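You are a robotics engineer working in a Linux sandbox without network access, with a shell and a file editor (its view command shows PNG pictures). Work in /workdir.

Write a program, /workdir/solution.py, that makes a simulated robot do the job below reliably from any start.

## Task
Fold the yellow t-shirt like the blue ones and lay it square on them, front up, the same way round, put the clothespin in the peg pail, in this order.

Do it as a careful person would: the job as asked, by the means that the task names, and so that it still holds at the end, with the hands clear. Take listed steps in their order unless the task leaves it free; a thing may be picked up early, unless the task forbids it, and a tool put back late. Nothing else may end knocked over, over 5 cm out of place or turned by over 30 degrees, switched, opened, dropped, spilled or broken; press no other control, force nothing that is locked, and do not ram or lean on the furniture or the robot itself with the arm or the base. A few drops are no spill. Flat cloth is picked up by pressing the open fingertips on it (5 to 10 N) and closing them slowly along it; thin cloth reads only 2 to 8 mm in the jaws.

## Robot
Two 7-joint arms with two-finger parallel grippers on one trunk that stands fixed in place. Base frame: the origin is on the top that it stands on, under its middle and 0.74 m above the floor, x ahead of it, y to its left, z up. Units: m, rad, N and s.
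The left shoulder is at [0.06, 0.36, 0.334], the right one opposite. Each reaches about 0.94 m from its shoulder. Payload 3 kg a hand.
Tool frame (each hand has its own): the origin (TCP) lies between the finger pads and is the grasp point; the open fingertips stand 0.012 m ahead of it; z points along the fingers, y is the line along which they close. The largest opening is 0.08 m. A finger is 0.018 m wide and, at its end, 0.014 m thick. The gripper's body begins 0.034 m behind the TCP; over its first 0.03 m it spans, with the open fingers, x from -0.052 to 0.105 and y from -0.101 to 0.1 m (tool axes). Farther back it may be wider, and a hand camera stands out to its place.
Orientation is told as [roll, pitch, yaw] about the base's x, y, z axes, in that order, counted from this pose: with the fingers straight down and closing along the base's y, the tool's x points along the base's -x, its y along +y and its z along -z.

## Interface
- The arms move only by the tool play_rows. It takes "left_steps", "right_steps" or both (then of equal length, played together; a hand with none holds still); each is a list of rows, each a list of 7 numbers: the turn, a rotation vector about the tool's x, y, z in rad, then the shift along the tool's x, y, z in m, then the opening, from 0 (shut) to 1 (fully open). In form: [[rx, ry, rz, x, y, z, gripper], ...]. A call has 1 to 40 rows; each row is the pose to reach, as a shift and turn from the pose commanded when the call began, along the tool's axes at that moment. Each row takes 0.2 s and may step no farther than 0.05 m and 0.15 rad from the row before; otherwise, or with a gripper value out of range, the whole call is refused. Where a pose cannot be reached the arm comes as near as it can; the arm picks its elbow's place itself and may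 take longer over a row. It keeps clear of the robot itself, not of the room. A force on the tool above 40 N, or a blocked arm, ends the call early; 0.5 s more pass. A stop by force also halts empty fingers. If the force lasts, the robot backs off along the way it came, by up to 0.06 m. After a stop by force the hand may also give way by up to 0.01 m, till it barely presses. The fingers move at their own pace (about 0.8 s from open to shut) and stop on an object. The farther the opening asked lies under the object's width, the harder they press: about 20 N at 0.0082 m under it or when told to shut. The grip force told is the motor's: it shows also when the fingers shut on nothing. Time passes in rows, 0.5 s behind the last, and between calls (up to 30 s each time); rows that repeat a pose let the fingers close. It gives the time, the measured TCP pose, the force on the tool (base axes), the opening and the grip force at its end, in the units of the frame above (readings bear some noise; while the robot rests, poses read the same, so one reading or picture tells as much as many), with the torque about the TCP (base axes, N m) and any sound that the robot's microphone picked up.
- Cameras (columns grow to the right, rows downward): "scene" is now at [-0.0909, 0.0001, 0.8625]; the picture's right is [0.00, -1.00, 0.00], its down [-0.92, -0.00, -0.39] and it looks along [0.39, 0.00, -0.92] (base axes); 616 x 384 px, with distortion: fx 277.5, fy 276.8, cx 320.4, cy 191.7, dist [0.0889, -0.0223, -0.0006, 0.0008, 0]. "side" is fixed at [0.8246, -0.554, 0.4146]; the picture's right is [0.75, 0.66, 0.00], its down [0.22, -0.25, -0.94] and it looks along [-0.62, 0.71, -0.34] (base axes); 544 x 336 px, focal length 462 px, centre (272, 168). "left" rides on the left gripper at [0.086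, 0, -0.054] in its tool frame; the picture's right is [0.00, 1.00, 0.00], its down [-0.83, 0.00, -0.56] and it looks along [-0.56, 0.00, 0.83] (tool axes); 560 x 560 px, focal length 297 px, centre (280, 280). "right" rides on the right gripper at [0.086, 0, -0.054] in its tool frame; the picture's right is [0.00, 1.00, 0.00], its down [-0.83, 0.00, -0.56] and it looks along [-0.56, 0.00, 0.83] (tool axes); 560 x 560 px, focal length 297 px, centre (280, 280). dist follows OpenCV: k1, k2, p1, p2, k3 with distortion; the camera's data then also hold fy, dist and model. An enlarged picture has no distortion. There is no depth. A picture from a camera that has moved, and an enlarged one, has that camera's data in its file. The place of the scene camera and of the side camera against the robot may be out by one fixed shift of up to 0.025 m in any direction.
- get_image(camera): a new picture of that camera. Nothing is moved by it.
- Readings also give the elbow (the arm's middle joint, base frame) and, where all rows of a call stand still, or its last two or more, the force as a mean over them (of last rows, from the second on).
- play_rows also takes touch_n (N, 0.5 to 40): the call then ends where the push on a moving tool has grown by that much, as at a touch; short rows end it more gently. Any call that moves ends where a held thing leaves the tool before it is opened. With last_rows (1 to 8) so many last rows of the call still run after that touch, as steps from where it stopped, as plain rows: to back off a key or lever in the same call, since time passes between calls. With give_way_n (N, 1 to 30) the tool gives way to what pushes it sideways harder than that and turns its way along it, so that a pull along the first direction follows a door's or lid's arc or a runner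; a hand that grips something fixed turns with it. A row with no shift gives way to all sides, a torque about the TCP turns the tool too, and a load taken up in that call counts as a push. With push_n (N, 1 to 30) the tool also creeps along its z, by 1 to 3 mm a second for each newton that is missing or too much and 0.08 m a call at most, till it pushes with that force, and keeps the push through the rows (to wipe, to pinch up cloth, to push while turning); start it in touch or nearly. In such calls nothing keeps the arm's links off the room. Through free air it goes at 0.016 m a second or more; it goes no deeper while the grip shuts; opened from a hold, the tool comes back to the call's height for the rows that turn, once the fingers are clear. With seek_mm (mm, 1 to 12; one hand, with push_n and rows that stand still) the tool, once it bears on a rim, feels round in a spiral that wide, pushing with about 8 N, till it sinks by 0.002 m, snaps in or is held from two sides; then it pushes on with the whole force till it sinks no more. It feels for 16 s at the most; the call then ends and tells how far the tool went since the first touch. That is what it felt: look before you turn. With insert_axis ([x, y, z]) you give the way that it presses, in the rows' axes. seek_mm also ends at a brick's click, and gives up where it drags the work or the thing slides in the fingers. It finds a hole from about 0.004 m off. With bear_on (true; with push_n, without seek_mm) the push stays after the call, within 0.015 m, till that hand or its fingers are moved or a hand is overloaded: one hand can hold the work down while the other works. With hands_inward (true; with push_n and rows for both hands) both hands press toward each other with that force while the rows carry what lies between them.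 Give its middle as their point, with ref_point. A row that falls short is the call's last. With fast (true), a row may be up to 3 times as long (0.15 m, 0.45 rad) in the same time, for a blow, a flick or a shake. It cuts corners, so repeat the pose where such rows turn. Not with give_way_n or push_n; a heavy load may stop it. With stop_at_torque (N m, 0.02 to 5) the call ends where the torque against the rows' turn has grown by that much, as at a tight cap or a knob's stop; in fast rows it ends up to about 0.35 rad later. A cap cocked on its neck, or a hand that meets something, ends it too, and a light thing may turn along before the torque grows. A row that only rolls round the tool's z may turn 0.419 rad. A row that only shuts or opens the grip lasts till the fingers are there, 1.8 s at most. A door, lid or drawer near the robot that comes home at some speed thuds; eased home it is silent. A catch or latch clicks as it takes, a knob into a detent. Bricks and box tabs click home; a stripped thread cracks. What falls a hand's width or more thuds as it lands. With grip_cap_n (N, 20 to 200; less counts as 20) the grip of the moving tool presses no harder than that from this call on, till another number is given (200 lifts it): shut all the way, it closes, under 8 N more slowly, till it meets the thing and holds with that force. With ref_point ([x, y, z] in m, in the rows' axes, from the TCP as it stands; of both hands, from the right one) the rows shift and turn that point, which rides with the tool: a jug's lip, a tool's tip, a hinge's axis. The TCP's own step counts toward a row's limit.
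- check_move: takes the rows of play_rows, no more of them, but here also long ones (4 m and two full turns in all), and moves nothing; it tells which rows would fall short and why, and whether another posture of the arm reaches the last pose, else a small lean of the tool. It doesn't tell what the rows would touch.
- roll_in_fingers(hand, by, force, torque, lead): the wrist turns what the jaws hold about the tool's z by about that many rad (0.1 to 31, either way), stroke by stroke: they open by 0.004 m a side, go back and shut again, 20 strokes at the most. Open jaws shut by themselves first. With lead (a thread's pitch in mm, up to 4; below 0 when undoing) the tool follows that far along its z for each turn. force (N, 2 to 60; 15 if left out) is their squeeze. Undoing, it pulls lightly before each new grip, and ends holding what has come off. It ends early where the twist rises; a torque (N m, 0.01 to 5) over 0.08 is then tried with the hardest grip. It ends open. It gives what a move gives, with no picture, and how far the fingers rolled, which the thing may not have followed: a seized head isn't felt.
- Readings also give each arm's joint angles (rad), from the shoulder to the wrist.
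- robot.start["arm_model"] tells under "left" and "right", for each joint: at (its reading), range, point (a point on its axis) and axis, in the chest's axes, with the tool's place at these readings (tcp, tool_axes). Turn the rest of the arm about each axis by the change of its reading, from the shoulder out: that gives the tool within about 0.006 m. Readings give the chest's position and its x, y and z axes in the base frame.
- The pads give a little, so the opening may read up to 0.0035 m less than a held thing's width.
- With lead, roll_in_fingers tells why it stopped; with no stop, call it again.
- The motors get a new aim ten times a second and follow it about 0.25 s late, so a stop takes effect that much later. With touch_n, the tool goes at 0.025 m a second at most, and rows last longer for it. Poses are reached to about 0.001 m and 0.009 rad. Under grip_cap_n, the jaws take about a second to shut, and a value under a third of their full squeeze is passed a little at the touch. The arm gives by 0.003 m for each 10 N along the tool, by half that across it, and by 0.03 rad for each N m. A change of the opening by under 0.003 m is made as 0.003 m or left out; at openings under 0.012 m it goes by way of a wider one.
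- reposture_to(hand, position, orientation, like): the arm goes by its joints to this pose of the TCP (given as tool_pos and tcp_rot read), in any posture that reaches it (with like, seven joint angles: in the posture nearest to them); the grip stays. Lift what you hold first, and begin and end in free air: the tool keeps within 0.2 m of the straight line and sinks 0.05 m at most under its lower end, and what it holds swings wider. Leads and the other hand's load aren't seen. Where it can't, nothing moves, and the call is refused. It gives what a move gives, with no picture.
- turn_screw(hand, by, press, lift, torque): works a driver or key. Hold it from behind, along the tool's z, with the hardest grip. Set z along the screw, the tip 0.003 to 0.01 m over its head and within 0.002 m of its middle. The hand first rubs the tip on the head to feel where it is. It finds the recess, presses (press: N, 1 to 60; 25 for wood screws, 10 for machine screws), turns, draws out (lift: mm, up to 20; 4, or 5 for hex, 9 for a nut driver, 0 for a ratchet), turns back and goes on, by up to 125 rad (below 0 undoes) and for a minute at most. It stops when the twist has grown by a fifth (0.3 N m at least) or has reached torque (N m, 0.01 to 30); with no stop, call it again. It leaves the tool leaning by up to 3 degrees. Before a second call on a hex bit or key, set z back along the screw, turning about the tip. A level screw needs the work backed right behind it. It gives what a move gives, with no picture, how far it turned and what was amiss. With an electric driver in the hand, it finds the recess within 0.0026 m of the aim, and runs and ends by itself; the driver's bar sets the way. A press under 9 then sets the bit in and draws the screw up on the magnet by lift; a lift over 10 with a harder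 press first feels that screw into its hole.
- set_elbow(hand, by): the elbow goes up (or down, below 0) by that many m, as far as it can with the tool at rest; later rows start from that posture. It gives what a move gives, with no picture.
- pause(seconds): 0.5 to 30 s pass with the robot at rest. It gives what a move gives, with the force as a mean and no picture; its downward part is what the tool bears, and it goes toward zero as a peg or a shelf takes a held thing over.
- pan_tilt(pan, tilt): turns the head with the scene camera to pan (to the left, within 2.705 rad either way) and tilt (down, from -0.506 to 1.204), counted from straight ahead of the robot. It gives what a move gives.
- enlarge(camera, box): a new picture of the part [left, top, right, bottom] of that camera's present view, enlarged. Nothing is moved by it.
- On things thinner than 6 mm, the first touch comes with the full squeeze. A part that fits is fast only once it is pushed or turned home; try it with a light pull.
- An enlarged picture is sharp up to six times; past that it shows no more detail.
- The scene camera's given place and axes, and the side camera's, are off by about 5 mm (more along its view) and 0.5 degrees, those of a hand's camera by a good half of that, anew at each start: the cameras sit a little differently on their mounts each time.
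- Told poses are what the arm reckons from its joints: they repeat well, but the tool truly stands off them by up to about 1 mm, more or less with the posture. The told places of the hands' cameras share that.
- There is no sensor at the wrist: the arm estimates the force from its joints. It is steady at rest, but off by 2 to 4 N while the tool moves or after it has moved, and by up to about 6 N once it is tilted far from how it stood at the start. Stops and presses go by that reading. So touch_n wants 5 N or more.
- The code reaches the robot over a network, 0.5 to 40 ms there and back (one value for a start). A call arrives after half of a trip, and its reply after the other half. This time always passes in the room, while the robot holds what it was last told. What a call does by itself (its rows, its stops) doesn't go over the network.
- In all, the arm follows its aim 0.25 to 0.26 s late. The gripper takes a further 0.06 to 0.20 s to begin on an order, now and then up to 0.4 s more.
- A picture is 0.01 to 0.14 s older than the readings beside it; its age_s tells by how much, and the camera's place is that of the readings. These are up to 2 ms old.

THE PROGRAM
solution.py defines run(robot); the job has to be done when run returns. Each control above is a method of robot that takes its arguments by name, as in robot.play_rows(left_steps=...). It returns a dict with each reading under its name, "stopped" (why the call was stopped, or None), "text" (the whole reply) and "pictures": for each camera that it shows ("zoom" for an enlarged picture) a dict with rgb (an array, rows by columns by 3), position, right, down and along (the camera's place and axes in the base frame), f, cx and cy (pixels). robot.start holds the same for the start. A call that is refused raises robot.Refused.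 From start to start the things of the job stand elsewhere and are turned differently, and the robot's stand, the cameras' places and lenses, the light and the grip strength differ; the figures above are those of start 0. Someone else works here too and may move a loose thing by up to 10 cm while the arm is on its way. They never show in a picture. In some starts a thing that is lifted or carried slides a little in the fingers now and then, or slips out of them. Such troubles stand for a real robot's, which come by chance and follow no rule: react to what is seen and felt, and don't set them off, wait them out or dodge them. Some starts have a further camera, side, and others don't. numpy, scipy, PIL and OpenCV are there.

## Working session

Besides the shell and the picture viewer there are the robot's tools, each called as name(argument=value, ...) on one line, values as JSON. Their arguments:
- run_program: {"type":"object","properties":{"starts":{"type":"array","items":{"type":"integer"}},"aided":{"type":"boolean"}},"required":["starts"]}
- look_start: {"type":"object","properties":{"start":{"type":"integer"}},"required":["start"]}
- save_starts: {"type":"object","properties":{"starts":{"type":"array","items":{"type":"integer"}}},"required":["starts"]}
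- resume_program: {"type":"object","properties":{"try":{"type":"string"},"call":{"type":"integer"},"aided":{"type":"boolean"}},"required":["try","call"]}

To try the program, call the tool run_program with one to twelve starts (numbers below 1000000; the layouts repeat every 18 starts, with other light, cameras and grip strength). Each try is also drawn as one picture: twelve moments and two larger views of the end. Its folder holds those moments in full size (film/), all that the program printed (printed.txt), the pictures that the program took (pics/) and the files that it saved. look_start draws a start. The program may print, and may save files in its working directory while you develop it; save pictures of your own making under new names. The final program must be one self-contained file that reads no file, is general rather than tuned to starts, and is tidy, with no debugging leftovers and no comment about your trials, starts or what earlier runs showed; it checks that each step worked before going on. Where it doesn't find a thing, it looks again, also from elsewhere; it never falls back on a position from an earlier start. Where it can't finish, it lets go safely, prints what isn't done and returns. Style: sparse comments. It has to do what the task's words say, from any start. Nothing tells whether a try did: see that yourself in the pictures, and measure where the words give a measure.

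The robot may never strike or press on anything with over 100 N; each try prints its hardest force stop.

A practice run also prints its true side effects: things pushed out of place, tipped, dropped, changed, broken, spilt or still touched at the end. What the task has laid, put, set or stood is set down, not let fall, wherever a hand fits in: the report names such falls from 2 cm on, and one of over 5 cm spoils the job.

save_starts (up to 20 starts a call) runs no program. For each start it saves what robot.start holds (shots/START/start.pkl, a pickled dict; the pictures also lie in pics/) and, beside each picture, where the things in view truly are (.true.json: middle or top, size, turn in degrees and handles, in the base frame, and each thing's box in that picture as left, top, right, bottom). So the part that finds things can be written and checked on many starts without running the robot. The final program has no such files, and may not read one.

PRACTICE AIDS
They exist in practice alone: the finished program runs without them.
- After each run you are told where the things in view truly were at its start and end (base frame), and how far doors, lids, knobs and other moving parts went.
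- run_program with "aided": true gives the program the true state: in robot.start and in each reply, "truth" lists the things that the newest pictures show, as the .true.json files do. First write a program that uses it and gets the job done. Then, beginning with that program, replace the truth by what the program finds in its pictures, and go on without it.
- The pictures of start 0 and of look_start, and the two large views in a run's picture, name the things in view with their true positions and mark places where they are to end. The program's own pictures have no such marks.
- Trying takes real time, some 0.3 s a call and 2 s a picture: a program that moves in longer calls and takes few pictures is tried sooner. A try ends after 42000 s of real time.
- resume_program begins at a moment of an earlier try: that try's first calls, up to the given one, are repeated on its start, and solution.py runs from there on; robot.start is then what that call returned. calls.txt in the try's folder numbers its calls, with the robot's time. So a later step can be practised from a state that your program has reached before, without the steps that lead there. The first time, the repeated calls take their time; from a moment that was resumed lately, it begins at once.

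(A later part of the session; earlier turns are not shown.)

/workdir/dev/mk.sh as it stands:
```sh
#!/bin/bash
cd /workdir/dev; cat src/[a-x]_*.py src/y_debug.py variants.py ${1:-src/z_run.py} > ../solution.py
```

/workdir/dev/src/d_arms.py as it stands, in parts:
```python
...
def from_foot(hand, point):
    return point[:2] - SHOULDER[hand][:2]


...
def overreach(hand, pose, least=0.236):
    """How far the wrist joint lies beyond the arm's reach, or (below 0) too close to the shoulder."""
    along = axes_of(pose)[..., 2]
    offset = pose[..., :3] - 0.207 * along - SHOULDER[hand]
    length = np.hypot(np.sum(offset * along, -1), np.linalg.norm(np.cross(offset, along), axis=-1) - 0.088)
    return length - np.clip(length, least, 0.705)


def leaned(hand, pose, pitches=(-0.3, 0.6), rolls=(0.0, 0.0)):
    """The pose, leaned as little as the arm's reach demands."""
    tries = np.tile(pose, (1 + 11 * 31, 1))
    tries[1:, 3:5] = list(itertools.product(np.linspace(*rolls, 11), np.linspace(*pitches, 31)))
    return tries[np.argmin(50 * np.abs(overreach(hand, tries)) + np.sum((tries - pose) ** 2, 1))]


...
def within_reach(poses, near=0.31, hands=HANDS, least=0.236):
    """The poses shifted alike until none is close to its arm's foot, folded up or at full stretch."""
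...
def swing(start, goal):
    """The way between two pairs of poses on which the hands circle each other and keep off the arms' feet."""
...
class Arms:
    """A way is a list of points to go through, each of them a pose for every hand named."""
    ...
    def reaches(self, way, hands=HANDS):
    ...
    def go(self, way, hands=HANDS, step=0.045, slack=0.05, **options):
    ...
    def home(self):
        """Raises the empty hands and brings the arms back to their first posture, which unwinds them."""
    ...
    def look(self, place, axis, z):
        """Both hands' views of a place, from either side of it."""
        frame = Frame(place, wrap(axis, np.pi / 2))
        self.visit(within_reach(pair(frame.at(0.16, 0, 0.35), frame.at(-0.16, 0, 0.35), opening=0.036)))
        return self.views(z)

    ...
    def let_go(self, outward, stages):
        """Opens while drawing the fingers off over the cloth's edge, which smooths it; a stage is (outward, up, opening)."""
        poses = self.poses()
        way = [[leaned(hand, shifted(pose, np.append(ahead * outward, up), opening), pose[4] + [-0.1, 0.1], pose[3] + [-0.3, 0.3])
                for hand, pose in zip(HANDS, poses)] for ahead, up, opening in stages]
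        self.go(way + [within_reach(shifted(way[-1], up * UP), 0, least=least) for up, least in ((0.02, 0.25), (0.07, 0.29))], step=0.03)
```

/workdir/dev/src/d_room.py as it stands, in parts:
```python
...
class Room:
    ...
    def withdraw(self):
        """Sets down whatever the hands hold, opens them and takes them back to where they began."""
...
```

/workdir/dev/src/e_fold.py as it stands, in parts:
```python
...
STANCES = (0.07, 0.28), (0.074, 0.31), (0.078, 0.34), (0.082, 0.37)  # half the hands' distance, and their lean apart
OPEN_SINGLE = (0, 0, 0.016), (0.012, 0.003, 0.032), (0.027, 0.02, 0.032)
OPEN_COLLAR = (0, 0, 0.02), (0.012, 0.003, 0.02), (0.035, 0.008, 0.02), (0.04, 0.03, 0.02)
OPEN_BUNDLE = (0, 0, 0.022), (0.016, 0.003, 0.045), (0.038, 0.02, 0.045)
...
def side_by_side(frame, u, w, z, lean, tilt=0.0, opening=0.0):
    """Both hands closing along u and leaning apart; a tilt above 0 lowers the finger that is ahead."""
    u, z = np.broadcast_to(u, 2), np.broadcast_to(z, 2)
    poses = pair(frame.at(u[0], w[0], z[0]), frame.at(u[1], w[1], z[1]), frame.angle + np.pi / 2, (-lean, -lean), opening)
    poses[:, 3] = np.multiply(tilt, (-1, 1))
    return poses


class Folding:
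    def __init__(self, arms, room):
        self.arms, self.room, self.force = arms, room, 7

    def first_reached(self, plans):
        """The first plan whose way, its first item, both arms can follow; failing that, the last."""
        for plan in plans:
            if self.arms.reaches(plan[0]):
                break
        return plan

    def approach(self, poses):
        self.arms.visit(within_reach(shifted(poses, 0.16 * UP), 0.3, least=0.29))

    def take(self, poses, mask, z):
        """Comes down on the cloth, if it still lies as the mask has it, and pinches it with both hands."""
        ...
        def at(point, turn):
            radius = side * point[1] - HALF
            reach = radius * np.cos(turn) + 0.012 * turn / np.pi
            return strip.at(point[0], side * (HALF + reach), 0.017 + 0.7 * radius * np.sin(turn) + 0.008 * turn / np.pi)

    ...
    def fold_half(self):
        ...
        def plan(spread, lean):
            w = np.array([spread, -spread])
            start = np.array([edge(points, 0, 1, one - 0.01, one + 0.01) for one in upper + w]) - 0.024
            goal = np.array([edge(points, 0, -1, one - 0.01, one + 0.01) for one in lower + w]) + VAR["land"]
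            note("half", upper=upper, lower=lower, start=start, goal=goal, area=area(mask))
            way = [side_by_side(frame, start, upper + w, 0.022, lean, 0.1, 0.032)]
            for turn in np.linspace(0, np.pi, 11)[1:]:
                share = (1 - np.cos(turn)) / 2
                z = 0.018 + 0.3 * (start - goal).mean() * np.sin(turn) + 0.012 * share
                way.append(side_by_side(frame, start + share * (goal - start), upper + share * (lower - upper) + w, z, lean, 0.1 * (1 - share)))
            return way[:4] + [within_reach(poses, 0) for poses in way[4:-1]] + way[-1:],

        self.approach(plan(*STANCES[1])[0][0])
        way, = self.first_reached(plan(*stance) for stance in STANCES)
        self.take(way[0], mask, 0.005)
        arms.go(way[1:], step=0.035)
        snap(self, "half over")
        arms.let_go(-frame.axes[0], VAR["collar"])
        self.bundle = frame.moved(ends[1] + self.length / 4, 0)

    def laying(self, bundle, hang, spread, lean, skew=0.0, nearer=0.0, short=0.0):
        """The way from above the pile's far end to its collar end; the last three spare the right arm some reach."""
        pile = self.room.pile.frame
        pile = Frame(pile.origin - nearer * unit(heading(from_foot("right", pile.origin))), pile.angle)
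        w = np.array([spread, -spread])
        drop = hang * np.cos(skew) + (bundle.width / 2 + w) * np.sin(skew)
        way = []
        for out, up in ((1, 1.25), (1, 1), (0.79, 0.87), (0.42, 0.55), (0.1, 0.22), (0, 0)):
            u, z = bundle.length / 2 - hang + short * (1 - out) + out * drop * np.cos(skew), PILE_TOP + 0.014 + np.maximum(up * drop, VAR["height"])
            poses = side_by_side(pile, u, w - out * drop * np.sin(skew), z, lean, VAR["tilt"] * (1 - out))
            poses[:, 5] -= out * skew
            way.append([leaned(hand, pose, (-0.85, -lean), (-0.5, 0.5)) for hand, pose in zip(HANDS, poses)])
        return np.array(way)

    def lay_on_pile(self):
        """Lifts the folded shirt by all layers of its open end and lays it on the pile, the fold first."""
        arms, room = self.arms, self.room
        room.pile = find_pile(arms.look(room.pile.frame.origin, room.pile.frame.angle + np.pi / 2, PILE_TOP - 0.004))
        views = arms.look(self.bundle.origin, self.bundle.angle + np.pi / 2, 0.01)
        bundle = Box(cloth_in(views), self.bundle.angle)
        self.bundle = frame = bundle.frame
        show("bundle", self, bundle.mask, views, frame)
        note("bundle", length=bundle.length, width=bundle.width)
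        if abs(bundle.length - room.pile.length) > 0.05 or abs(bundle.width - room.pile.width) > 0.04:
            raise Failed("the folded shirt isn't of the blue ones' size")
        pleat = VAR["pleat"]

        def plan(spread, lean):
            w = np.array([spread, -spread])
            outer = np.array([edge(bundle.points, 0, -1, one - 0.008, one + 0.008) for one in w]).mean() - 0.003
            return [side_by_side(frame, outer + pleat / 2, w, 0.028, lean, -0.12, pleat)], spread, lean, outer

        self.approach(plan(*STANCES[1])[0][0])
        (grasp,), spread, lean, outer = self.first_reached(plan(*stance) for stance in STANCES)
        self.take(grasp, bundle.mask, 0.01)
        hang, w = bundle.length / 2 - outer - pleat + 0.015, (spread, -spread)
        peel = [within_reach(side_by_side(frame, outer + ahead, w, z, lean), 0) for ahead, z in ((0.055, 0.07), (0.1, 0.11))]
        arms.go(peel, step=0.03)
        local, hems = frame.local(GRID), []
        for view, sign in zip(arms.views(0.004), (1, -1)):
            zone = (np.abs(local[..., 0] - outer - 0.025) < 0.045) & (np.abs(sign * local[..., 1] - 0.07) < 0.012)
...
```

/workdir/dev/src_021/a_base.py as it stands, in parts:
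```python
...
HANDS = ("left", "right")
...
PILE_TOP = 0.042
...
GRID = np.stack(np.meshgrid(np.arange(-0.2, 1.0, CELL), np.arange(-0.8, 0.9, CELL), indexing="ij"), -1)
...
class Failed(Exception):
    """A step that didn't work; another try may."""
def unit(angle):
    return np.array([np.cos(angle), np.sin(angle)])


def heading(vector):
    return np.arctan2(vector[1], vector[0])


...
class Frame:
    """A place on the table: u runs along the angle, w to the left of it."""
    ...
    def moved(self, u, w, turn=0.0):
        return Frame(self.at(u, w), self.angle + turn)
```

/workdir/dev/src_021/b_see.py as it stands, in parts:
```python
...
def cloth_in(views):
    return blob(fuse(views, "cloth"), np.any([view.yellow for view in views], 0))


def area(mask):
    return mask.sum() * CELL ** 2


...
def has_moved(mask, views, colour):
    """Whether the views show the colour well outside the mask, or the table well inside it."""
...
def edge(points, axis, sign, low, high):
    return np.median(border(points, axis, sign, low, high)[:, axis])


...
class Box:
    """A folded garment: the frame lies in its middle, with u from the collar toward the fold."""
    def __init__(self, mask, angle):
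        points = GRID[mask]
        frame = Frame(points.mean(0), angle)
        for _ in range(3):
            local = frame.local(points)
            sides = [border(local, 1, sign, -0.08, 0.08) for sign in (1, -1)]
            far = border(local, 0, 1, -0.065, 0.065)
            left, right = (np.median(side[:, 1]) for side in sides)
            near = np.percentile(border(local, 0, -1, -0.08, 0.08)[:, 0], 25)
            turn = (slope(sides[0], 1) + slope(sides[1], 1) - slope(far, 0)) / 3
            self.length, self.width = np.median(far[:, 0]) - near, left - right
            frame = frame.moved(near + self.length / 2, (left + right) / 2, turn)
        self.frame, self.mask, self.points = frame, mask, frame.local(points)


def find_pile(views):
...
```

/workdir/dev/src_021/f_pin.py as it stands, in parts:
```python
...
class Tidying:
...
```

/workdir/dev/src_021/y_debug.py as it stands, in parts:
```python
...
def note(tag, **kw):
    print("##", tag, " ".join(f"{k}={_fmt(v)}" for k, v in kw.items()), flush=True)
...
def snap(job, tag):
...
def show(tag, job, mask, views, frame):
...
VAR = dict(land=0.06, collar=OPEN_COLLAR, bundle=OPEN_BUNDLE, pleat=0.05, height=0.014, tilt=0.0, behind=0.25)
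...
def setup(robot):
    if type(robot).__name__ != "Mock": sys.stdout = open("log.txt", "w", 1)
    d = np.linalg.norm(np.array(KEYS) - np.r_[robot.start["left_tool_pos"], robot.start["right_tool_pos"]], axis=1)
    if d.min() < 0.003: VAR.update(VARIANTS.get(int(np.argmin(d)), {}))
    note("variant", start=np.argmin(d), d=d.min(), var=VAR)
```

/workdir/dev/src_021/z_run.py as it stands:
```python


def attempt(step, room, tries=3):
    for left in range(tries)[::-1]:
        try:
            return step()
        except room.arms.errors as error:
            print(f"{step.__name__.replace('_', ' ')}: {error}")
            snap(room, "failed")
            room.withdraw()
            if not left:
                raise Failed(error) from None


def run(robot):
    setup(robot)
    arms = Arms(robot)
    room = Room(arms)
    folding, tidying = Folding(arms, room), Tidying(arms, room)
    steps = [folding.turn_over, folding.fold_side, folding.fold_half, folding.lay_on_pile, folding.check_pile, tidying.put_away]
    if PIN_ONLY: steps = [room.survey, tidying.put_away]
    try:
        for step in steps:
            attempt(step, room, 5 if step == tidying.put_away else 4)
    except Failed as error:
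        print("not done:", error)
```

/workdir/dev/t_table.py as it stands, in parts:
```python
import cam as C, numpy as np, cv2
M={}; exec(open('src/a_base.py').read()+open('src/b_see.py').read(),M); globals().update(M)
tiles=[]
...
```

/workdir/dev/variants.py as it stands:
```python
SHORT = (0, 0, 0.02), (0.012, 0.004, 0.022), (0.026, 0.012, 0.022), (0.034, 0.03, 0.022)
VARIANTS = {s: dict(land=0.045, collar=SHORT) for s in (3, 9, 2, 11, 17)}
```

View /workdir/pics/sheet.png

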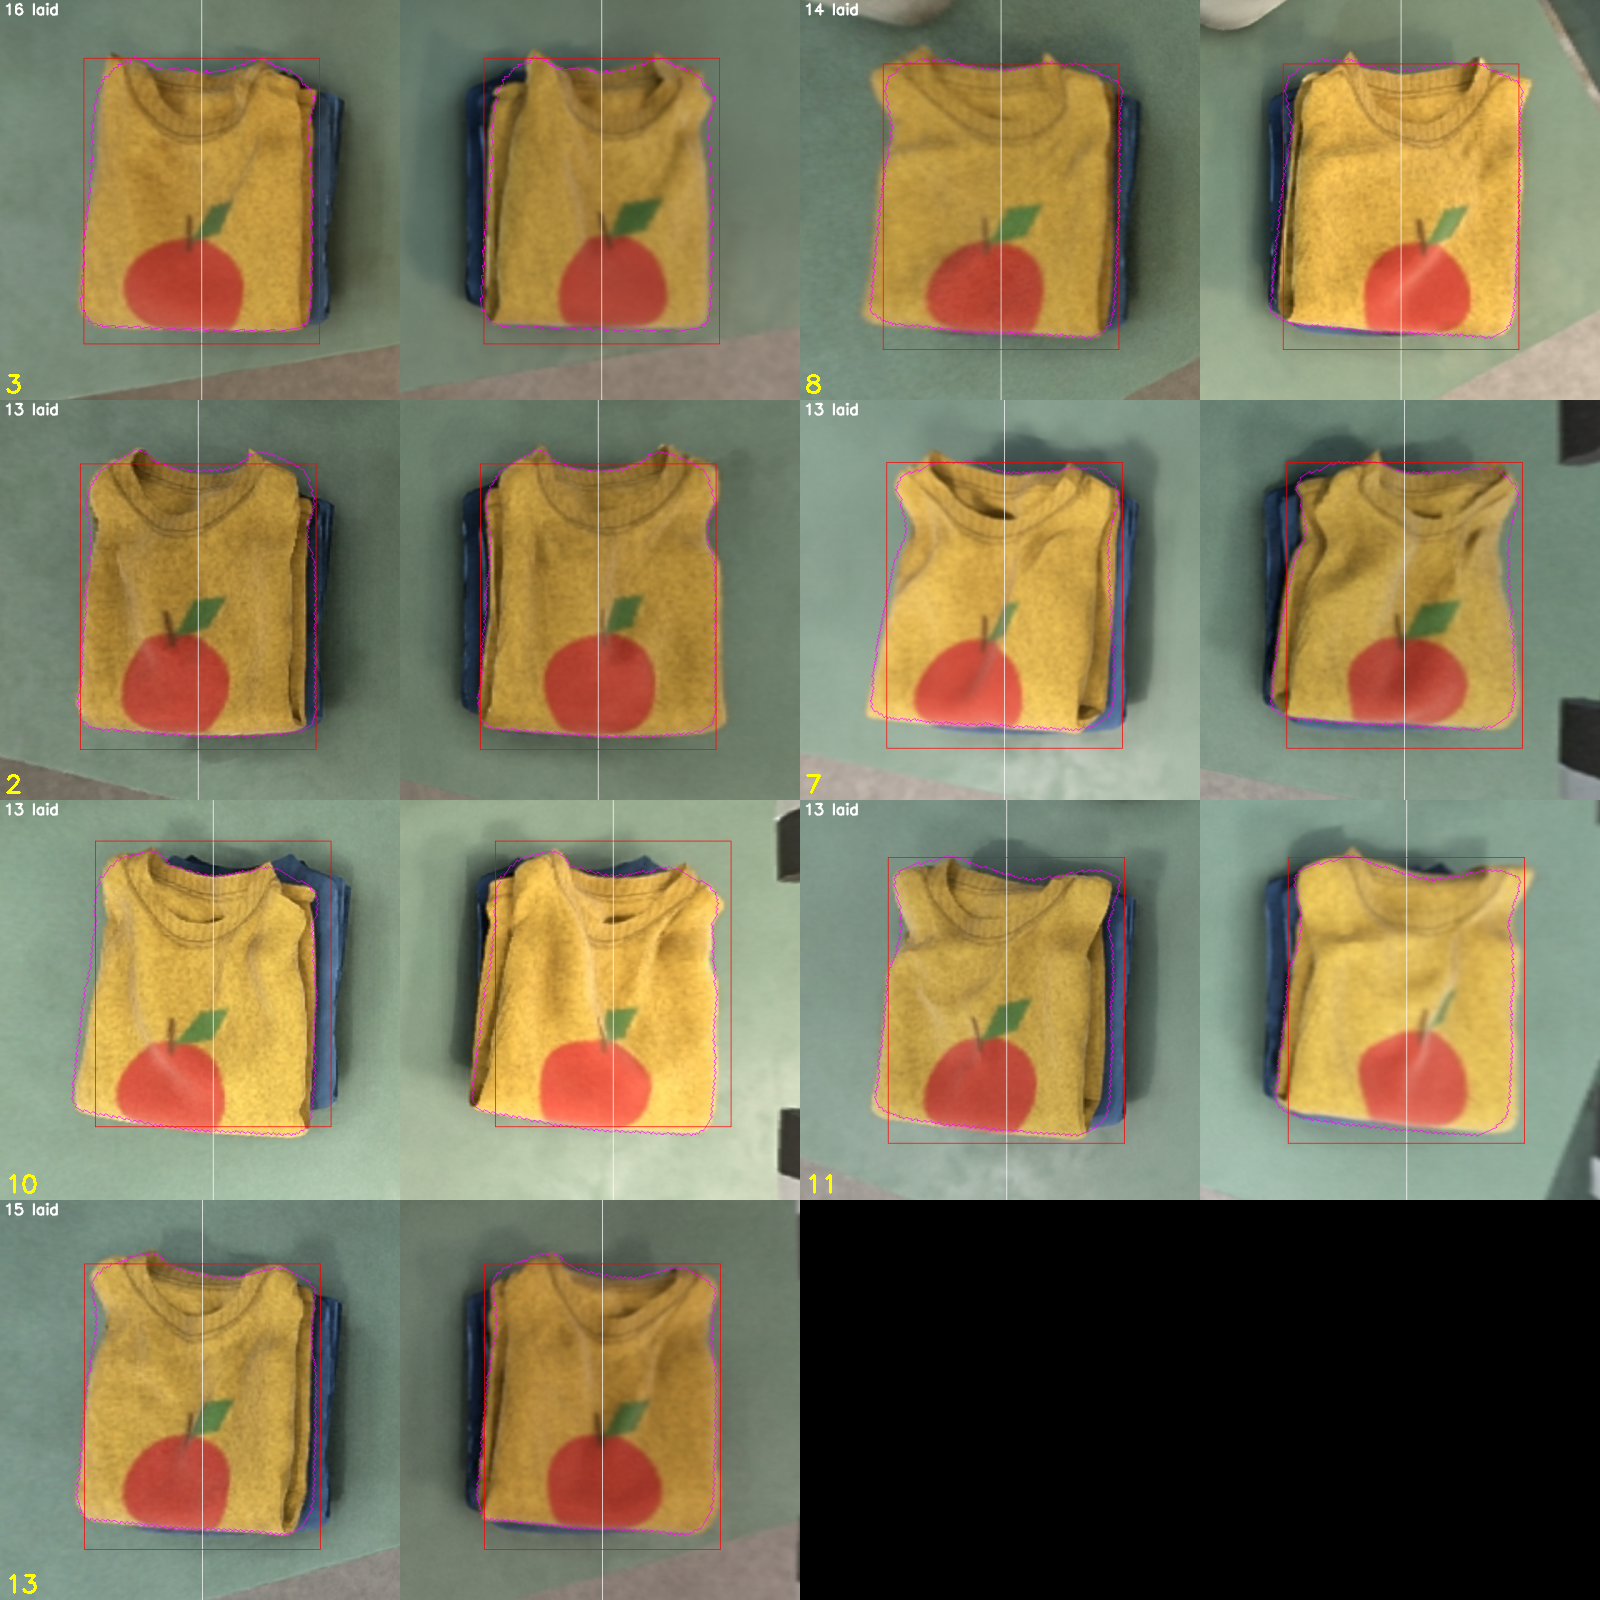

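```bash
cd /workdir/dev; cp -r src src_022; python - <<'EOF'
import re
p='src/e_fold.py'; s=open(p).read()
i=s.index('    def laying(self')
s=s[:i]+'''    def laying(self, bundle, hang, spread, lean, skew=0.0, nearer=0.0, short=0.0):
        """The way from above the pile's far end to its collar end; the last three spare the right arm some reach."""
        pile = self.room.pile.frame.moved(*LAY_AHEAD)
        pile = Frame(pile.origin - nearer * unit(heading(from_foot("right", pile.origin))), pile.angle)
        w = np.array([spread, -spread])
        drop = hang * np.cos(skew) + (bundle.width / 2 + w) * np.sin(skew)
        way = []
        for out, up in ((1, 1.25), (1, 1), (0.79, 0.87), (0.42, 0.55), (0.1, 0.22), (0, 0)):
            u = bundle.length / 2 - hang + short * (1 - out) + out * drop * np.cos(skew)
            poses = side_by_side(pile, u, w - out * drop * np.sin(skew), PILE_TOP + 0.014 + np.maximum(up * drop, 0.014), lean)
            poses[:, 5] -= out * skew
            way.append([leaned(hand, pose, (-0.85, -lean), (-0.5, 0.5)) for hand, pose in zip(HANDS, poses)])
        return np.array(way)

    def find_bundle(self):
        views = self.arms.look(self.bundle.origin, self.bundle.angle + np.pi / 2, 0.01)
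        bundle, pile = Box(cloth_in(views), self.bundle.angle), self.room.pile
        self.bundle = bundle.frame
        show("bundle", self, bundle.mask, views, bundle.frame)
        note("bundle", length=bundle.length, width=bundle.width, red=max(area(view.red & bundle.mask) for view in views) * 1e4)
        if abs(bundle.length - pile.length) > 0.05 or abs(bundle.width - pile.width) > 0.04:
            raise Failed("the folded shirt isn't of the blue ones' size")
        return bundle

    def check_layers(self, frame, outer, spread, lean):
        """Looks under the peeled-up end, and puts it back if the lower layers still lie there."""
        arms, local, hems = self.arms, frame.local(GRID), []
        for view, sign in zip(arms.views(0.004), (1, -1)):
            zone = view.seen & (np.abs(local[..., 0] - outer - 0.025) < 0.045) & (np.abs(sign * local[..., 1] - 0.07) < 0.012)
            note("peel", seen=area(zone) * 1e4, cloth=area(zone & view.yellow) * 1e4, table=area(zone & view.table) * 1e4)
            if area(zone & view.yellow) > VAR["behind"]:
                hems.append(np.percentile(local[zone & view.yellow, 0], 3))
        snap(self, "peel")
        if hems:
            back = max(np.mean(hems), outer) + COLLAR_LANDS
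            arms.go([side_by_side(frame, back + ahead, (spread, -spread), z, lean) for ahead, z in ((0.015, 0.065), (0, 0.03))], step=0.03)
            arms.let_go(-frame.axes[0], OPEN_COLLAR)
            raise Failed("the lower layers stayed behind")

    def lift_bundle(self, bundle):
        """Pinches all layers of the open end and carries the shirt over the pile; gives how it hangs and is held."""
        arms, frame = self.arms, bundle.frame
        outer = np.mean([edge(bundle.points, 0, -1, w - 0.008, w + 0.008) for w in (-0.07, 0.07)]) - 0.003
        hang = bundle.length / 2 - outer - PLEAT + 0.015
        stages = (0.055, 0.07, 0.7), (0.1, 0.11, 1), (PLEAT + 0.6 * hang, 0.015 + hang, 1), (PLEAT + 0.75 * hang, 0.29, 0.7)

        def plan(stance, tilt):
            spread, lean = stance
            way = [side_by_side(frame, outer + PLEAT / 2, (spread, -spread), 0.028, lean, -0.12, PLEAT)]
            way += [within_reach(side_by_side(frame, outer + ahead, (spread, -spread), z, lean, share * tilt), 0) for ahead, z, share in stages]
            note("plan3", stance=stance, tilt=tilt)
            return way + swing(way[-1], within_reach(self.laying(bundle, hang, *stance)[0])), stance

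        self.approach(plan(STANCES[0], 0)[0][0])
        way, stance = self.first_reached(plan(*one) for one in itertools.product(STANCES, LIFT_TILTS))
        self.take(way[0], bundle.mask, 0.01)
        way, = self.first_reached([plan(stance, tilt)[0][1:]] for tilt in LIFT_TILTS)
        arms.go(way[:2], step=0.03)
        self.check_layers(frame, outer, *stance)
        arms.go(way[2:4], step=0.035)
        arms.go(way[4:], step=0.04)
        return hang, *stance

    def lay_on_pile(self):
        """Lays the folded shirt on the pile, the fold first."""
        arms, room = self.arms, self.room
        room.pile = find_pile(arms.look(room.pile.frame.origin, room.pile.frame.angle + np.pi / 2, PILE_TOP - 0.004))
        arms.home()
        bundle = self.find_bundle()
        held = self.lift_bundle(bundle)
        snap(self, "above pile")
        views = arms.views(PILE_TOP - 0.004)
        if has_moved(room.pile.mask, views, "blue"):
            room.pile = find_pile(views)
        tries = sorted(itertools.product((0, 0.1, 0.2, 0.3), (0, 0.004, 0.008, 0.012), (0, 0.008, 0.016)), key=lambda one: one @ np.array([1, 22, 15]))
        ways = [self.laying(bundle, *held, *one) for one in tries]
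        beyond = np.array([overreach("right", way[1:, 1]).max() for way in ways])
        note("lay", first=tries[np.flatnonzero(beyond < beyond.min() + 0.003)[0]], beyond=beyond.min())
        ways = [way for way, far in zip(ways, beyond) if far < beyond.min() + 0.003][:3]
        way, = self.first_reached([[within_reach(way[0], 0), *way[1:]]] for way in ways)
        arms.go(way, step=0.025)
        snap(self, "on pile")
        arms.let_go(-room.pile.frame.axes[0], OPEN_BUNDLE)

    def check_pile(self):
        """Notes whether the shirt lies front up with its corners over the pile's."""
        pile = self.room.pile
        views = self.arms.look(pile.frame.origin, pile.frame.angle + np.pi / 2, PILE_TOP + 0.012)
        laid = Box(cloth_in(views), pile.frame.angle)
        off = np.abs((laid.corners - pile.corners) @ pile.frame.axes.T).max()
        self.square = off < 0.025 and max(area(view.red & laid.mask) for view in views) > 0.001
        show("laid", self, laid.mask, views, pile.frame)
        note("laid", length=laid.length, width=laid.width, off=pile.frame.local(laid.frame.origin), turn=np.degrees(laid.frame.angle - pile.frame.angle), pile=np.array([pile.length, pile.width]), corner=off, square=self.square)
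'''
s=s.replace('''        """The first plan whose way, its first item, both arms can follow; failing that, the last."""
        for plan in plans:
            if self.arms.reaches(plan[0]):
                break
        return plan
''','''        """The first plan whose way, its first item, both arms can follow; failing that, one that they can begin."""
        tried = []
        for plan in plans:
            if self.arms.reaches(plan[0]):
                return plan
            tried.append(plan)
        return next((plan for plan in tried if self.arms.reaches(plan[0][:1])), tried[0])
''')
s=s.replace('''OPEN_SINGLE =''','''LIFT_TILTS = -0.4, -0.3, -0.55, 0.0
COLLAR_LANDS = 0.06  # this far inside the hem; the opening fingers draw it out flush
PLEAT = 0.05  # of the folded shirt's end, gathered between the fingers
LAY_AHEAD = 0.005, 0.003, 0.045  # along, across and turn: what the shirt gives back as it settles
OPEN_SINGLE =''',1)
s=s.replace('VAR["land"]','COLLAR_LANDS').replace('VAR["collar"]','OPEN_COLLAR')
s=s.replace('''self.arms, self.room, self.force = arms, room, 7
''','''self.arms, self.room, self.force, self.square = arms, room, 7, False
''')
open(p,'w').write(s)
p='src/b_see.py'; s=open(p).read()
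s=s.replace('''        self.frame, self.mask, self.points = frame, mask, frame.local(points)
''','''        self.frame, self.mask, self.points = frame, mask, frame.local(points)
        self.corners = np.array([frame.at(u * self.length, w * self.width)[:2] for u in (-0.5, 0.5) for w in (-0.5, 0.5)])
''')
open(p,'w').write(s)
p='src/y_debug.py'; s=open(p).read()
s=re.sub(r'VAR = dict\(.*\)\n','VAR = dict(behind=0.0005)\n',s)
open(p,'w').write(s)
open('variants.py','w').write('VARIANTS = {}\n')
open('src/z_run.py','w').write('''

def attempt(step, room, tries):
    """Makes the step, clearing the hands after each failure; tells whether it worked."""
    for _ in range(tries):
        try:
            step()
            return True
        except room.arms.errors as error:
            print(f"{step.__name__.replace('_', ' ')}: {error}")
            snap(room, "failed")
            room.withdraw()
    return False


def run(robot):
    setup(robot)
    arms = Arms(robot)
    room = Room(arms)
    folding, tidying = Folding(arms, room), Tidying(arms, room)
    if not all(attempt(step, room, 4) for step in (folding.turn_over, folding.fold_side, folding.fold_half)):
        return print("not done: folding the shirt, laying it on the pile, putting the clothespin in the pail")
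    if not all(attempt(step, room, 4) for step in (folding.lay_on_pile, folding.check_pile)):
        return print("not done: laying the shirt on the pile, putting the clothespin in the pail")
    if not folding.square:
        print("not done: the shirt is on the pile, but not square on it")
    if not attempt(tidying.put_away, room, 5):
        return print("not done: putting the clothespin in the pail")
    print("the shirt is on the pile and the clothespin is in the pail")
''')
EOF
./mk.sh; time python mock.py 0 2 10 13 2>&1 | tail -30
```

```text
0 times [29.1, 13.9, 17.5, 25.7, 1.7, 32.8]
2 times [27.9, 13.7, 17.5, 28.5, 1.7, 33.3]
10 times [28.3, 13.7, 17.3, 31.3, 2.9, 32.0]
     2 ('lay_on_pile', 'right', np.float64(0.723), np.float64(0.916), -29, [0.49, 0.45, 0.09, 0.36, -0.84, 0.57])
13 times [29.9, 13.7, 17.3, 31.5, 2.3, 38.7]
real	0m28.913s
user	0m28.068s
sys	0m1.452s
```

```bash
cd /workdir/dev; TAGS="lay" python mock.py 1 4 5 6 10 11 12 14 15 16 2>&1 | tail -40
```

```text
## lay first=(0, 0, 0) beyond=0.000
1 times [30.1, 13.9, 17.5, 25.9, 1.7, 29.4]
## lay first=(0, 0, 0) beyond=0.000
4 times [30.3, 13.9, 17.5, 27.9, 1.7, 30.4]
## lay first=(0, 0, 0) beyond=0.000
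5 times [28.9, 13.7, 17.5, 26.3, 1.7, 33.8]
## lay first=(0, 0, 0) beyond=0.000
6 times [30.1, 13.9, 17.5, 26.1, 1.7, 32.8]
## lay first=(0, 0.012, 0.016) beyond=0.006
10 times [28.3, 13.7, 17.3, 31.3, 2.9, 32.0]
     2 ('lay_on_pile', 'right', np.float64(0.723), np.float64(0.916), -29, [0.49, 0.45, 0.09, 0.36, -0.84, 0.57])
## lay first=(0.3, 0.004, 0) beyond=0.000
11 times [30.1, 13.7, 17.3, 32.1, 2.9, 36.1]
## lay first=(0, 0, 0) beyond=0.000
12 times [28.5, 13.9, 17.3, 27.1, 1.7, 30.4]
## lay first=(0, 0, 0) beyond=0.000
14 times [30.1, 13.9, 17.5, 26.1, 1.7, 35.4]
## lay first=(0, 0, 0) beyond=0.000
15 times [27.5, 13.7, 17.3, 29.3, 1.7, 31.4]
## lay first=(0, 0, 0) beyond=0.000
16 times [29.3, 13.7, 17.3, 31.1, 1.7, 31.8]
```

```bash
cd /workdir/dev; sed -i 's/^LAY_AHEAD = 0.005, 0.003, 0.045/LAY_AHEAD = 0.005, 0.001, 0.045/' src/e_fold.py; ./mk.sh; python -c "import ast;ast.parse(open('../solution.py').read())"
```

```text
(no output)
```

run_program(starts=[0,9,17,1,5,6,12,14,15,16], aided=true)

```text
start 0: the program ran to its end; ended at 175 s after 150 calls; force stops 1, the hardest at 40 N; side effects: none; picture: runs/023_start0/film.png
truly, at the start (base frame, m): small yellow t-shirt middle [0.354, -0.155, 0.002], its own corners (two of the hem, then the upper outer ends) [[0.604, -0.291, 0.002], [0.563, 0.039, 0.002], [0.209, 0.081, 0.003], [0.272, -0.42, 0.003]], the middle of its top edge [0.153, -0.18, 0.002], 100% lying open; clothespin middle [0.006, 0.215, 0.005], turned -131.0 degrees; peg pail middle [0.199, 0.224, 0.043], turned 154.0 degrees; small folded blue t-shirt middle [0.488, 0.245, 0.031], turned 86.0 degrees; small folded blue t-shirt middle [0.478, 0.246, 0.01], turned 83.0 degrees
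truly, at the end (base frame, m): small yellow t-shirt middle [0.536, 0.262, 0.051], its own corners (two of the hem, then the upper outer ends) [[0.502, 0.204, 0.043], [0.608, 0.412, 0.01], [0.484, 0.181, 0.051], [0.54, 0.257, 0.057]], the middle of its top edge [0.399, 0.226, 0.043], 31% lying open; clothespin middle [0.203, 0.228, 0.009], turned -30.0 degrees; peg pail middle [0.199, 0.224, 0.043], turned 154.0 degrees; small folded blue t-shirt middle [0.488, 0.245, 0.031], turned 86.0 degrees; small folded blue t-shirt middle [0.478, 0.246, 0.01], turned 83.0 degrees

start 9: the program ran to its end; ended at 186 s after 138 calls; force stops 0; side effects: none; picture: runs/023_start9/film.png
truly, at the start (base frame, m): small yellow t-shirt middle [0.354, -0.138, 0.002], its own corners (two of the hem, then the upper outer ends) [[0.59, -0.299, 0.002], [0.581, 0.034, 0.002], [0.233, 0.111, 0.003], [0.246, -0.393, 0.003]], the middle of its top edge [0.151, -0.143, 0.002], 100% lying open; clothespin middle [0.152, 0.052, 0.005], turned 74.0 degrees; peg pail middle [0.195, 0.238, 0.043], turned -44.0 degrees; small folded blue t-shirt middle [0.502, 0.29, 0.031], turned 100.0 degrees; small folded blue t-shirt middle [0.491, 0.278, 0.01], turned 98.0 degrees
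truly, at the end (base frame, m): small yellow t-shirt middle [0.522, 0.289, 0.055], its own corners (two of the hem, then the upper outer ends) [[0.428, 0.26, 0.058], [0.423, 0.289, 0.049], [0.515, 0.224, 0.061], [0.546, 0.286, 0.05]], the middle of its top edge [0.414, 0.267, 0.06], 25% lying open; clothespin middle [0.194, 0.237, 0.009], turned 120.0 degrees; peg pail middle [0.195, 0.238, 0.043], turned -44.0 degrees; small folded blue t-shirt middle [0.502, 0.29, 0.031], turned 100.0 degrees; small folded blue t-shirt middle [0.491, 0.278, 0.01], turned 98.0 degrees

start 17: the program ran to its end; ended at 313 s after 324 calls; force stops 0; side effects: none; picture: runs/023_start17/film.png
truly, at the start (base frame, m): small yellow t-shirt middle [0.356, -0.142, 0.002], its own corners (two of the hem, then the upper outer ends) [[0.591, -0.303, 0.002], [0.583, 0.03, 0.002], [0.235, 0.107, 0.003], [0.247, -0.397, 0.002]], the middle of its top edge [0.153, -0.147, 0.002], 100% lying open; clothespin middle [0.01, 0.203, 0.005], turned -32.0 degrees; peg pail middle [0.247, 0.377, 0.043], turned 103.0 degrees; small folded blue t-shirt middle [0.491, 0.221, 0.031], turned 100.0 degrees; small folded blue t-shirt middle [0.48, 0.209, 0.01], turned 97.0 degrees
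truly, at the end (base frame, m): small yellow t-shirt middle [0.505, 0.217, 0.055], its own corners (two of the hem, then the upper outer ends) [[0.399, 0.187, 0.054], [0.397, 0.206, 0.049], [0.494, 0.16, 0.058], [0.5, 0.279, 0.057]], the middle of its top edge [0.404, 0.178, 0.063], 24% lying open; clothespin middle [0.243, 0.363, 0.01], turned 152.0 degrees; peg pail middle [0.247, 0.377, 0.043], turned 103.0 degrees; small folded blue t-shirt middle [0.492, 0.221, 0.031], turned 100.0 degrees; small folded blue t-shirt middle [0.481, 0.209, 0.01], turned 97.0 degrees

start 1: the program ran to its end; ended at 174 s after 137 calls; force stops 0; side effects: none; picture: runs/023_start1/film.png
truly, at the start (base frame, m): small yellow t-shirt middle [0.376, -0.198, 0.002], its own corners (two of the hem, then the upper outer ends) [[0.607, -0.365, 0.002], [0.608, -0.032, 0.002], [0.262, 0.055, 0.003], [0.261, -0.45, 0.003]], the middle of its top edge [0.173, -0.197, 0.002], 100% lying open; clothespin middle [0.085, 0.127, 0.005], turned -64.0 degrees; peg pail middle [0.218, 0.263, 0.043], turned -6.0 degrees; small folded blue t-shirt middle [0.485, 0.231, 0.031], turned 102.0 degrees; small folded blue t-shirt middle [0.475, 0.219, 0.01], turned 99.0 degrees
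truly, at the end (base frame, m): small yellow t-shirt middle [0.494, 0.23, 0.054], its own corners (two of the hem, then the upper outer ends) [[0.406, 0.19, 0.054], [0.386, 0.234, 0.048], [0.495, 0.16, 0.056], [0.461, 0.266, 0.051]], the middle of its top edge [0.393, 0.208, 0.055], 25% lying open; clothespin middle [0.223, 0.257, 0.009], turned -61.0 degrees; peg pail middle [0.218, 0.263, 0.043], turned -6.0 degrees; small folded blue t-shirt middle [0.485, 0.231, 0.031], turned 102.0 degrees; small folded blue t-shirt middle [0.475, 0.219, 0.01], turned 99.0 degrees

start 5: the program ran to its end; ended at 322 s after 201 calls; force stops 0; side effects: none; picture: runs/023_start5/film.png
truly, at the start (base frame, m): small yellow t-shirt middle [0.36, -0.145, 0.002], its own corners (two of the hem, then the upper outer ends) [[0.613, -0.277, 0.002], [0.566, 0.053, 0.002], [0.211, 0.089, 0.003], [0.282, -0.411, 0.003]], the middle of its top edge [0.159, -0.173, 0.002], 100% lying open; clothespin middle [0.077, 0.225, 0.005], turned 90.0 degrees; peg pail middle [0.209, 0.248, 0.043], turned -83.0 degrees; small folded blue t-shirt middle [0.496, 0.315, 0.031], turned 76.0 degrees; small folded blue t-shirt middle [0.487, 0.315, 0.01], turned 74.0 degrees
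truly, at the end (base frame, m): small yellow t-shirt middle [0.507, 0.312, 0.055], its own corners (two of the hem, then the upper outer ends) [[0.406, 0.313, 0.052], [0.419, 0.35, 0.05], [0.472, 0.248, 0.063], [0.518, 0.37, 0.05]], the middle of its top edge [0.407, 0.328, 0.054], 24% lying open; clothespin middle [0.077, 0.225, 0.005], turned 90.0 degrees; peg pail middle [0.209, 0.248, 0.043], turned -83.0 degrees; small folded blue t-shirt middle [0.496, 0.315, 0.031], turned 76.0 degrees; small folded blue t-shirt middle [0.487, 0.315, 0.01], turned 74.0 degrees

start 6: the program ran to its end; ended at 166 s after 135 calls; force stops 0; side effects: none; picture: runs/023_start6/film.png
truly, at the start (base frame, m): small yellow t-shirt middle [0.39, -0.174, 0.002], its own corners (two of the hem, then the upper outer ends) [[0.599, -0.368, 0.002], [0.64, -0.038, 0.002], [0.307, 0.09, 0.003], [0.245, -0.41, 0.003]], the middle of its top edge [0.189, -0.149, 0.002], 100% lying open; clothespin middle [0.171, 0.106, 0.005], turned -157.0 degrees; peg pail middle [0.197, 0.24, 0.043], turned 158.0 degrees; small folded blue t-shirt middle [0.445, 0.286, 0.031], turned 90.0 degrees; small folded blue t-shirt middle [0.435, 0.283, 0.01], turned 88.0 degrees
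truly, at the end (base frame, m): small yellow t-shirt middle [0.46, 0.282, 0.054], its own corners (two of the hem, then the upper outer ends) [[0.35, 0.258, 0.055], [0.354, 0.298, 0.057], [0.448, 0.215, 0.059], [0.45, 0.341, 0.054]], the middle of its top edge [0.356, 0.273, 0.06], 24% lying open; clothespin middle [0.2, 0.232, 0.009], turned 119.0 degrees; peg pail middle [0.197, 0.24, 0.043], turned 158.0 degrees; small folded blue t-shirt middle [0.445, 0.286, 0.031], turned 90.0 degrees; small folded blue t-shirt middle [0.435, 0.283, 0.01], turned 88.0 degrees

start 12: the program ran to its end; ended at 220 s after 176 calls; force stops 0; side effects: none; picture: runs/023_start12/film.png
truly, at the start (base frame, m): small yellow t-shirt middle [0.36, -0.099, 0.002], its own corners (two of the hem, then the upper outer ends) [[0.632, -0.183, 0.002], [0.527, 0.133, 0.002], [0.178, 0.105, 0.002], [0.33, -0.374, 0.003]], the middle of its top edge [0.168, -0.162, 0.002], 100% lying open; clothespin middle [0.074, 0.193, 0.005], turned -140.0 degrees; peg pail middle [0.232, 0.315, 0.043], turned 10.0 degrees; small folded blue t-shirt middle [0.49, 0.344, 0.031], turned 79.0 degrees; small folded blue t-shirt middle [0.48, 0.346, 0.01], turned 76.0 degrees
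truly, at the end (base frame, m): small yellow t-shirt middle [0.5, 0.339, 0.054], its own corners (two of the hem, then the upper outer ends) [[0.398, 0.333, 0.049], [0.403, 0.368, 0.05], [0.459, 0.272, 0.06], [0.503, 0.383, 0.05]], the middle of its top edge [0.4, 0.353, 0.054], 24% lying open; clothespin middle [0.231, 0.325, 0.009], turned -27.0 degrees; peg pail middle [0.232, 0.315, 0.043], turned 10.0 degrees; small folded blue t-shirt middle [0.49, 0.344, 0.031], turned 79.0 degrees; small folded blue t-shirt middle [0.48, 0.346, 0.01], turned 76.0 degrees

start 14: the program ran to its end; ended at 152 s after 100 calls; force stops 1, the hardest at 40 N; side effects: none; picture: runs/023_start14/film.png
truly, at the start (base frame, m): small yellow t-shirt middle [0.366, -0.149, 0.002], its own corners (two of the hem, then the upper outer ends) [[0.604, -0.307, 0.002], [0.591, 0.026, 0.002], [0.242, 0.098, 0.003], [0.261, -0.406, 0.003]], the middle of its top edge [0.163, -0.157, 0.002], 100% lying open; clothespin middle [0.197, 0.093, 0.005], turned -135.0 degrees; peg pail middle [0.249, 0.316, 0.043], turned -100.0 degrees; small folded blue t-shirt middle [0.488, 0.251, 0.031], turned 93.0 degrees; small folded blue t-shirt middle [0.477, 0.246, 0.01], turned 90.0 degrees
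truly, at the end (base frame, m): small yellow t-shirt middle [0.429, -0.088, 0.007], its own corners (two of the hem, then the upper outer ends) [[0.211, -0.081, 0.011], [0.262, 0.066, 0.004], [0.507, -0.169, 0.007], [0.405, -0.287, 0.002]], the middle of its top edge [0.616, -0.136, 0.002], 75% lying open; clothespin middle [0.197, 0.093, 0.005], turned -135.0 degrees; peg pail middle [0.249, 0.316, 0.043], turned -100.0 degrees; small folded blue t-shirt middle [0.488, 0.251, 0.031], turned 93.0 degrees; small folded blue t-shirt middle [0.477, 0.246, 0.01], turned 90.0 degrees

start 15: the program ran to its end; ended at 288 s after 194 calls; force stops 2, the hardest at 40 N; side effects: none; picture: runs/023_start15/film.png
truly, at the start (base frame, m): small yellow t-shirt middle [0.326, 0.093, 0.002], its own corners (two of the hem, then the upper outer ends) [[0.36, -0.19, 0.002], [0.605, 0.035, 0.002], [0.435, 0.348, 0.003], [0.063, 0.007, 0.003]], the middle of its top edge [0.189, 0.243, 0.002], 100% lying open; clothespin middle [0.335, 0.507, 0.005], turned 33.0 degrees; peg pail middle [0.478, 0.486, 0.043], turned 132.0 degrees; small folded blue t-shirt middle [0.67, 0.3, 0.031], turned 40.0 degrees; small folded blue t-shirt middle [0.664, 0.308, 0.01], turned 38.0 degrees
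truly, at the end (base frame, m): small yellow t-shirt middle [0.681, 0.288, 0.055], its own corners (two of the hem, then the upper outer ends) [[0.605, 0.358, 0.048], [0.635, 0.375, 0.054], [0.632, 0.276, 0.05], [0.718, 0.351, 0.064]], the middle of its top edge [0.618, 0.381, 0.059], 25% lying open; clothespin middle [0.341, 0.563, 0.005], turned 39.0 degrees; peg pail middle [0.478, 0.486, 0.043], turned 132.0 degrees; small folded blue t-shirt middle [0.678, 0.304, 0.031], turned 40.0 degrees; small folded blue t-shirt middle [0.67, 0.312, 0.01], turned 37.0 degrees

start 16: the program ran to its end; ended at 186 s after 142 calls; force stops 0; side effects: none; picture: runs/023_start16/film.png
truly, at the start (base frame, m): small yellow t-shirt middle [0.318, 0.074, 0.002], its own corners (two of the hem, then the upper outer ends) [[0.374, -0.206, 0.002], [0.601, 0.037, 0.002], [0.406, 0.336, 0.003], [0.062, -0.033, 0.003]], the middle of its top edge [0.17, 0.212, 0.002], 100% lying open; clothespin middle [0.202, 0.533, 0.005], turned -102.0 degrees; peg pail middle [0.479, 0.499, 0.043], turned 33.0 degrees; small folded blue t-shirt middle [0.707, 0.327, 0.031], turned 53.0 degrees; small folded blue t-shirt middle [0.692, 0.328, 0.01], turned 51.0 degrees
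truly, at the end (base frame, m): small yellow t-shirt middle [0.706, 0.315, 0.057], its own corners (two of the hem, then the upper outer ends) [[0.616, 0.362, 0.049], [0.636, 0.392, 0.057], [0.73, 0.305, 0.05], [0.723, 0.381, 0.061]], the middle of its top edge [0.651, 0.384, 0.055], 23% lying open; clothespin middle [0.48, 0.495, 0.01], turned 166.0 degrees; peg pail middle [0.479, 0.499, 0.043], turned 33.0 degrees; small folded blue t-shirt middle [0.707, 0.327, 0.031], turned 53.0 degrees; small folded blue t-shirt middle [0.692, 0.328, 0.01], turned 51.0 degrees
```

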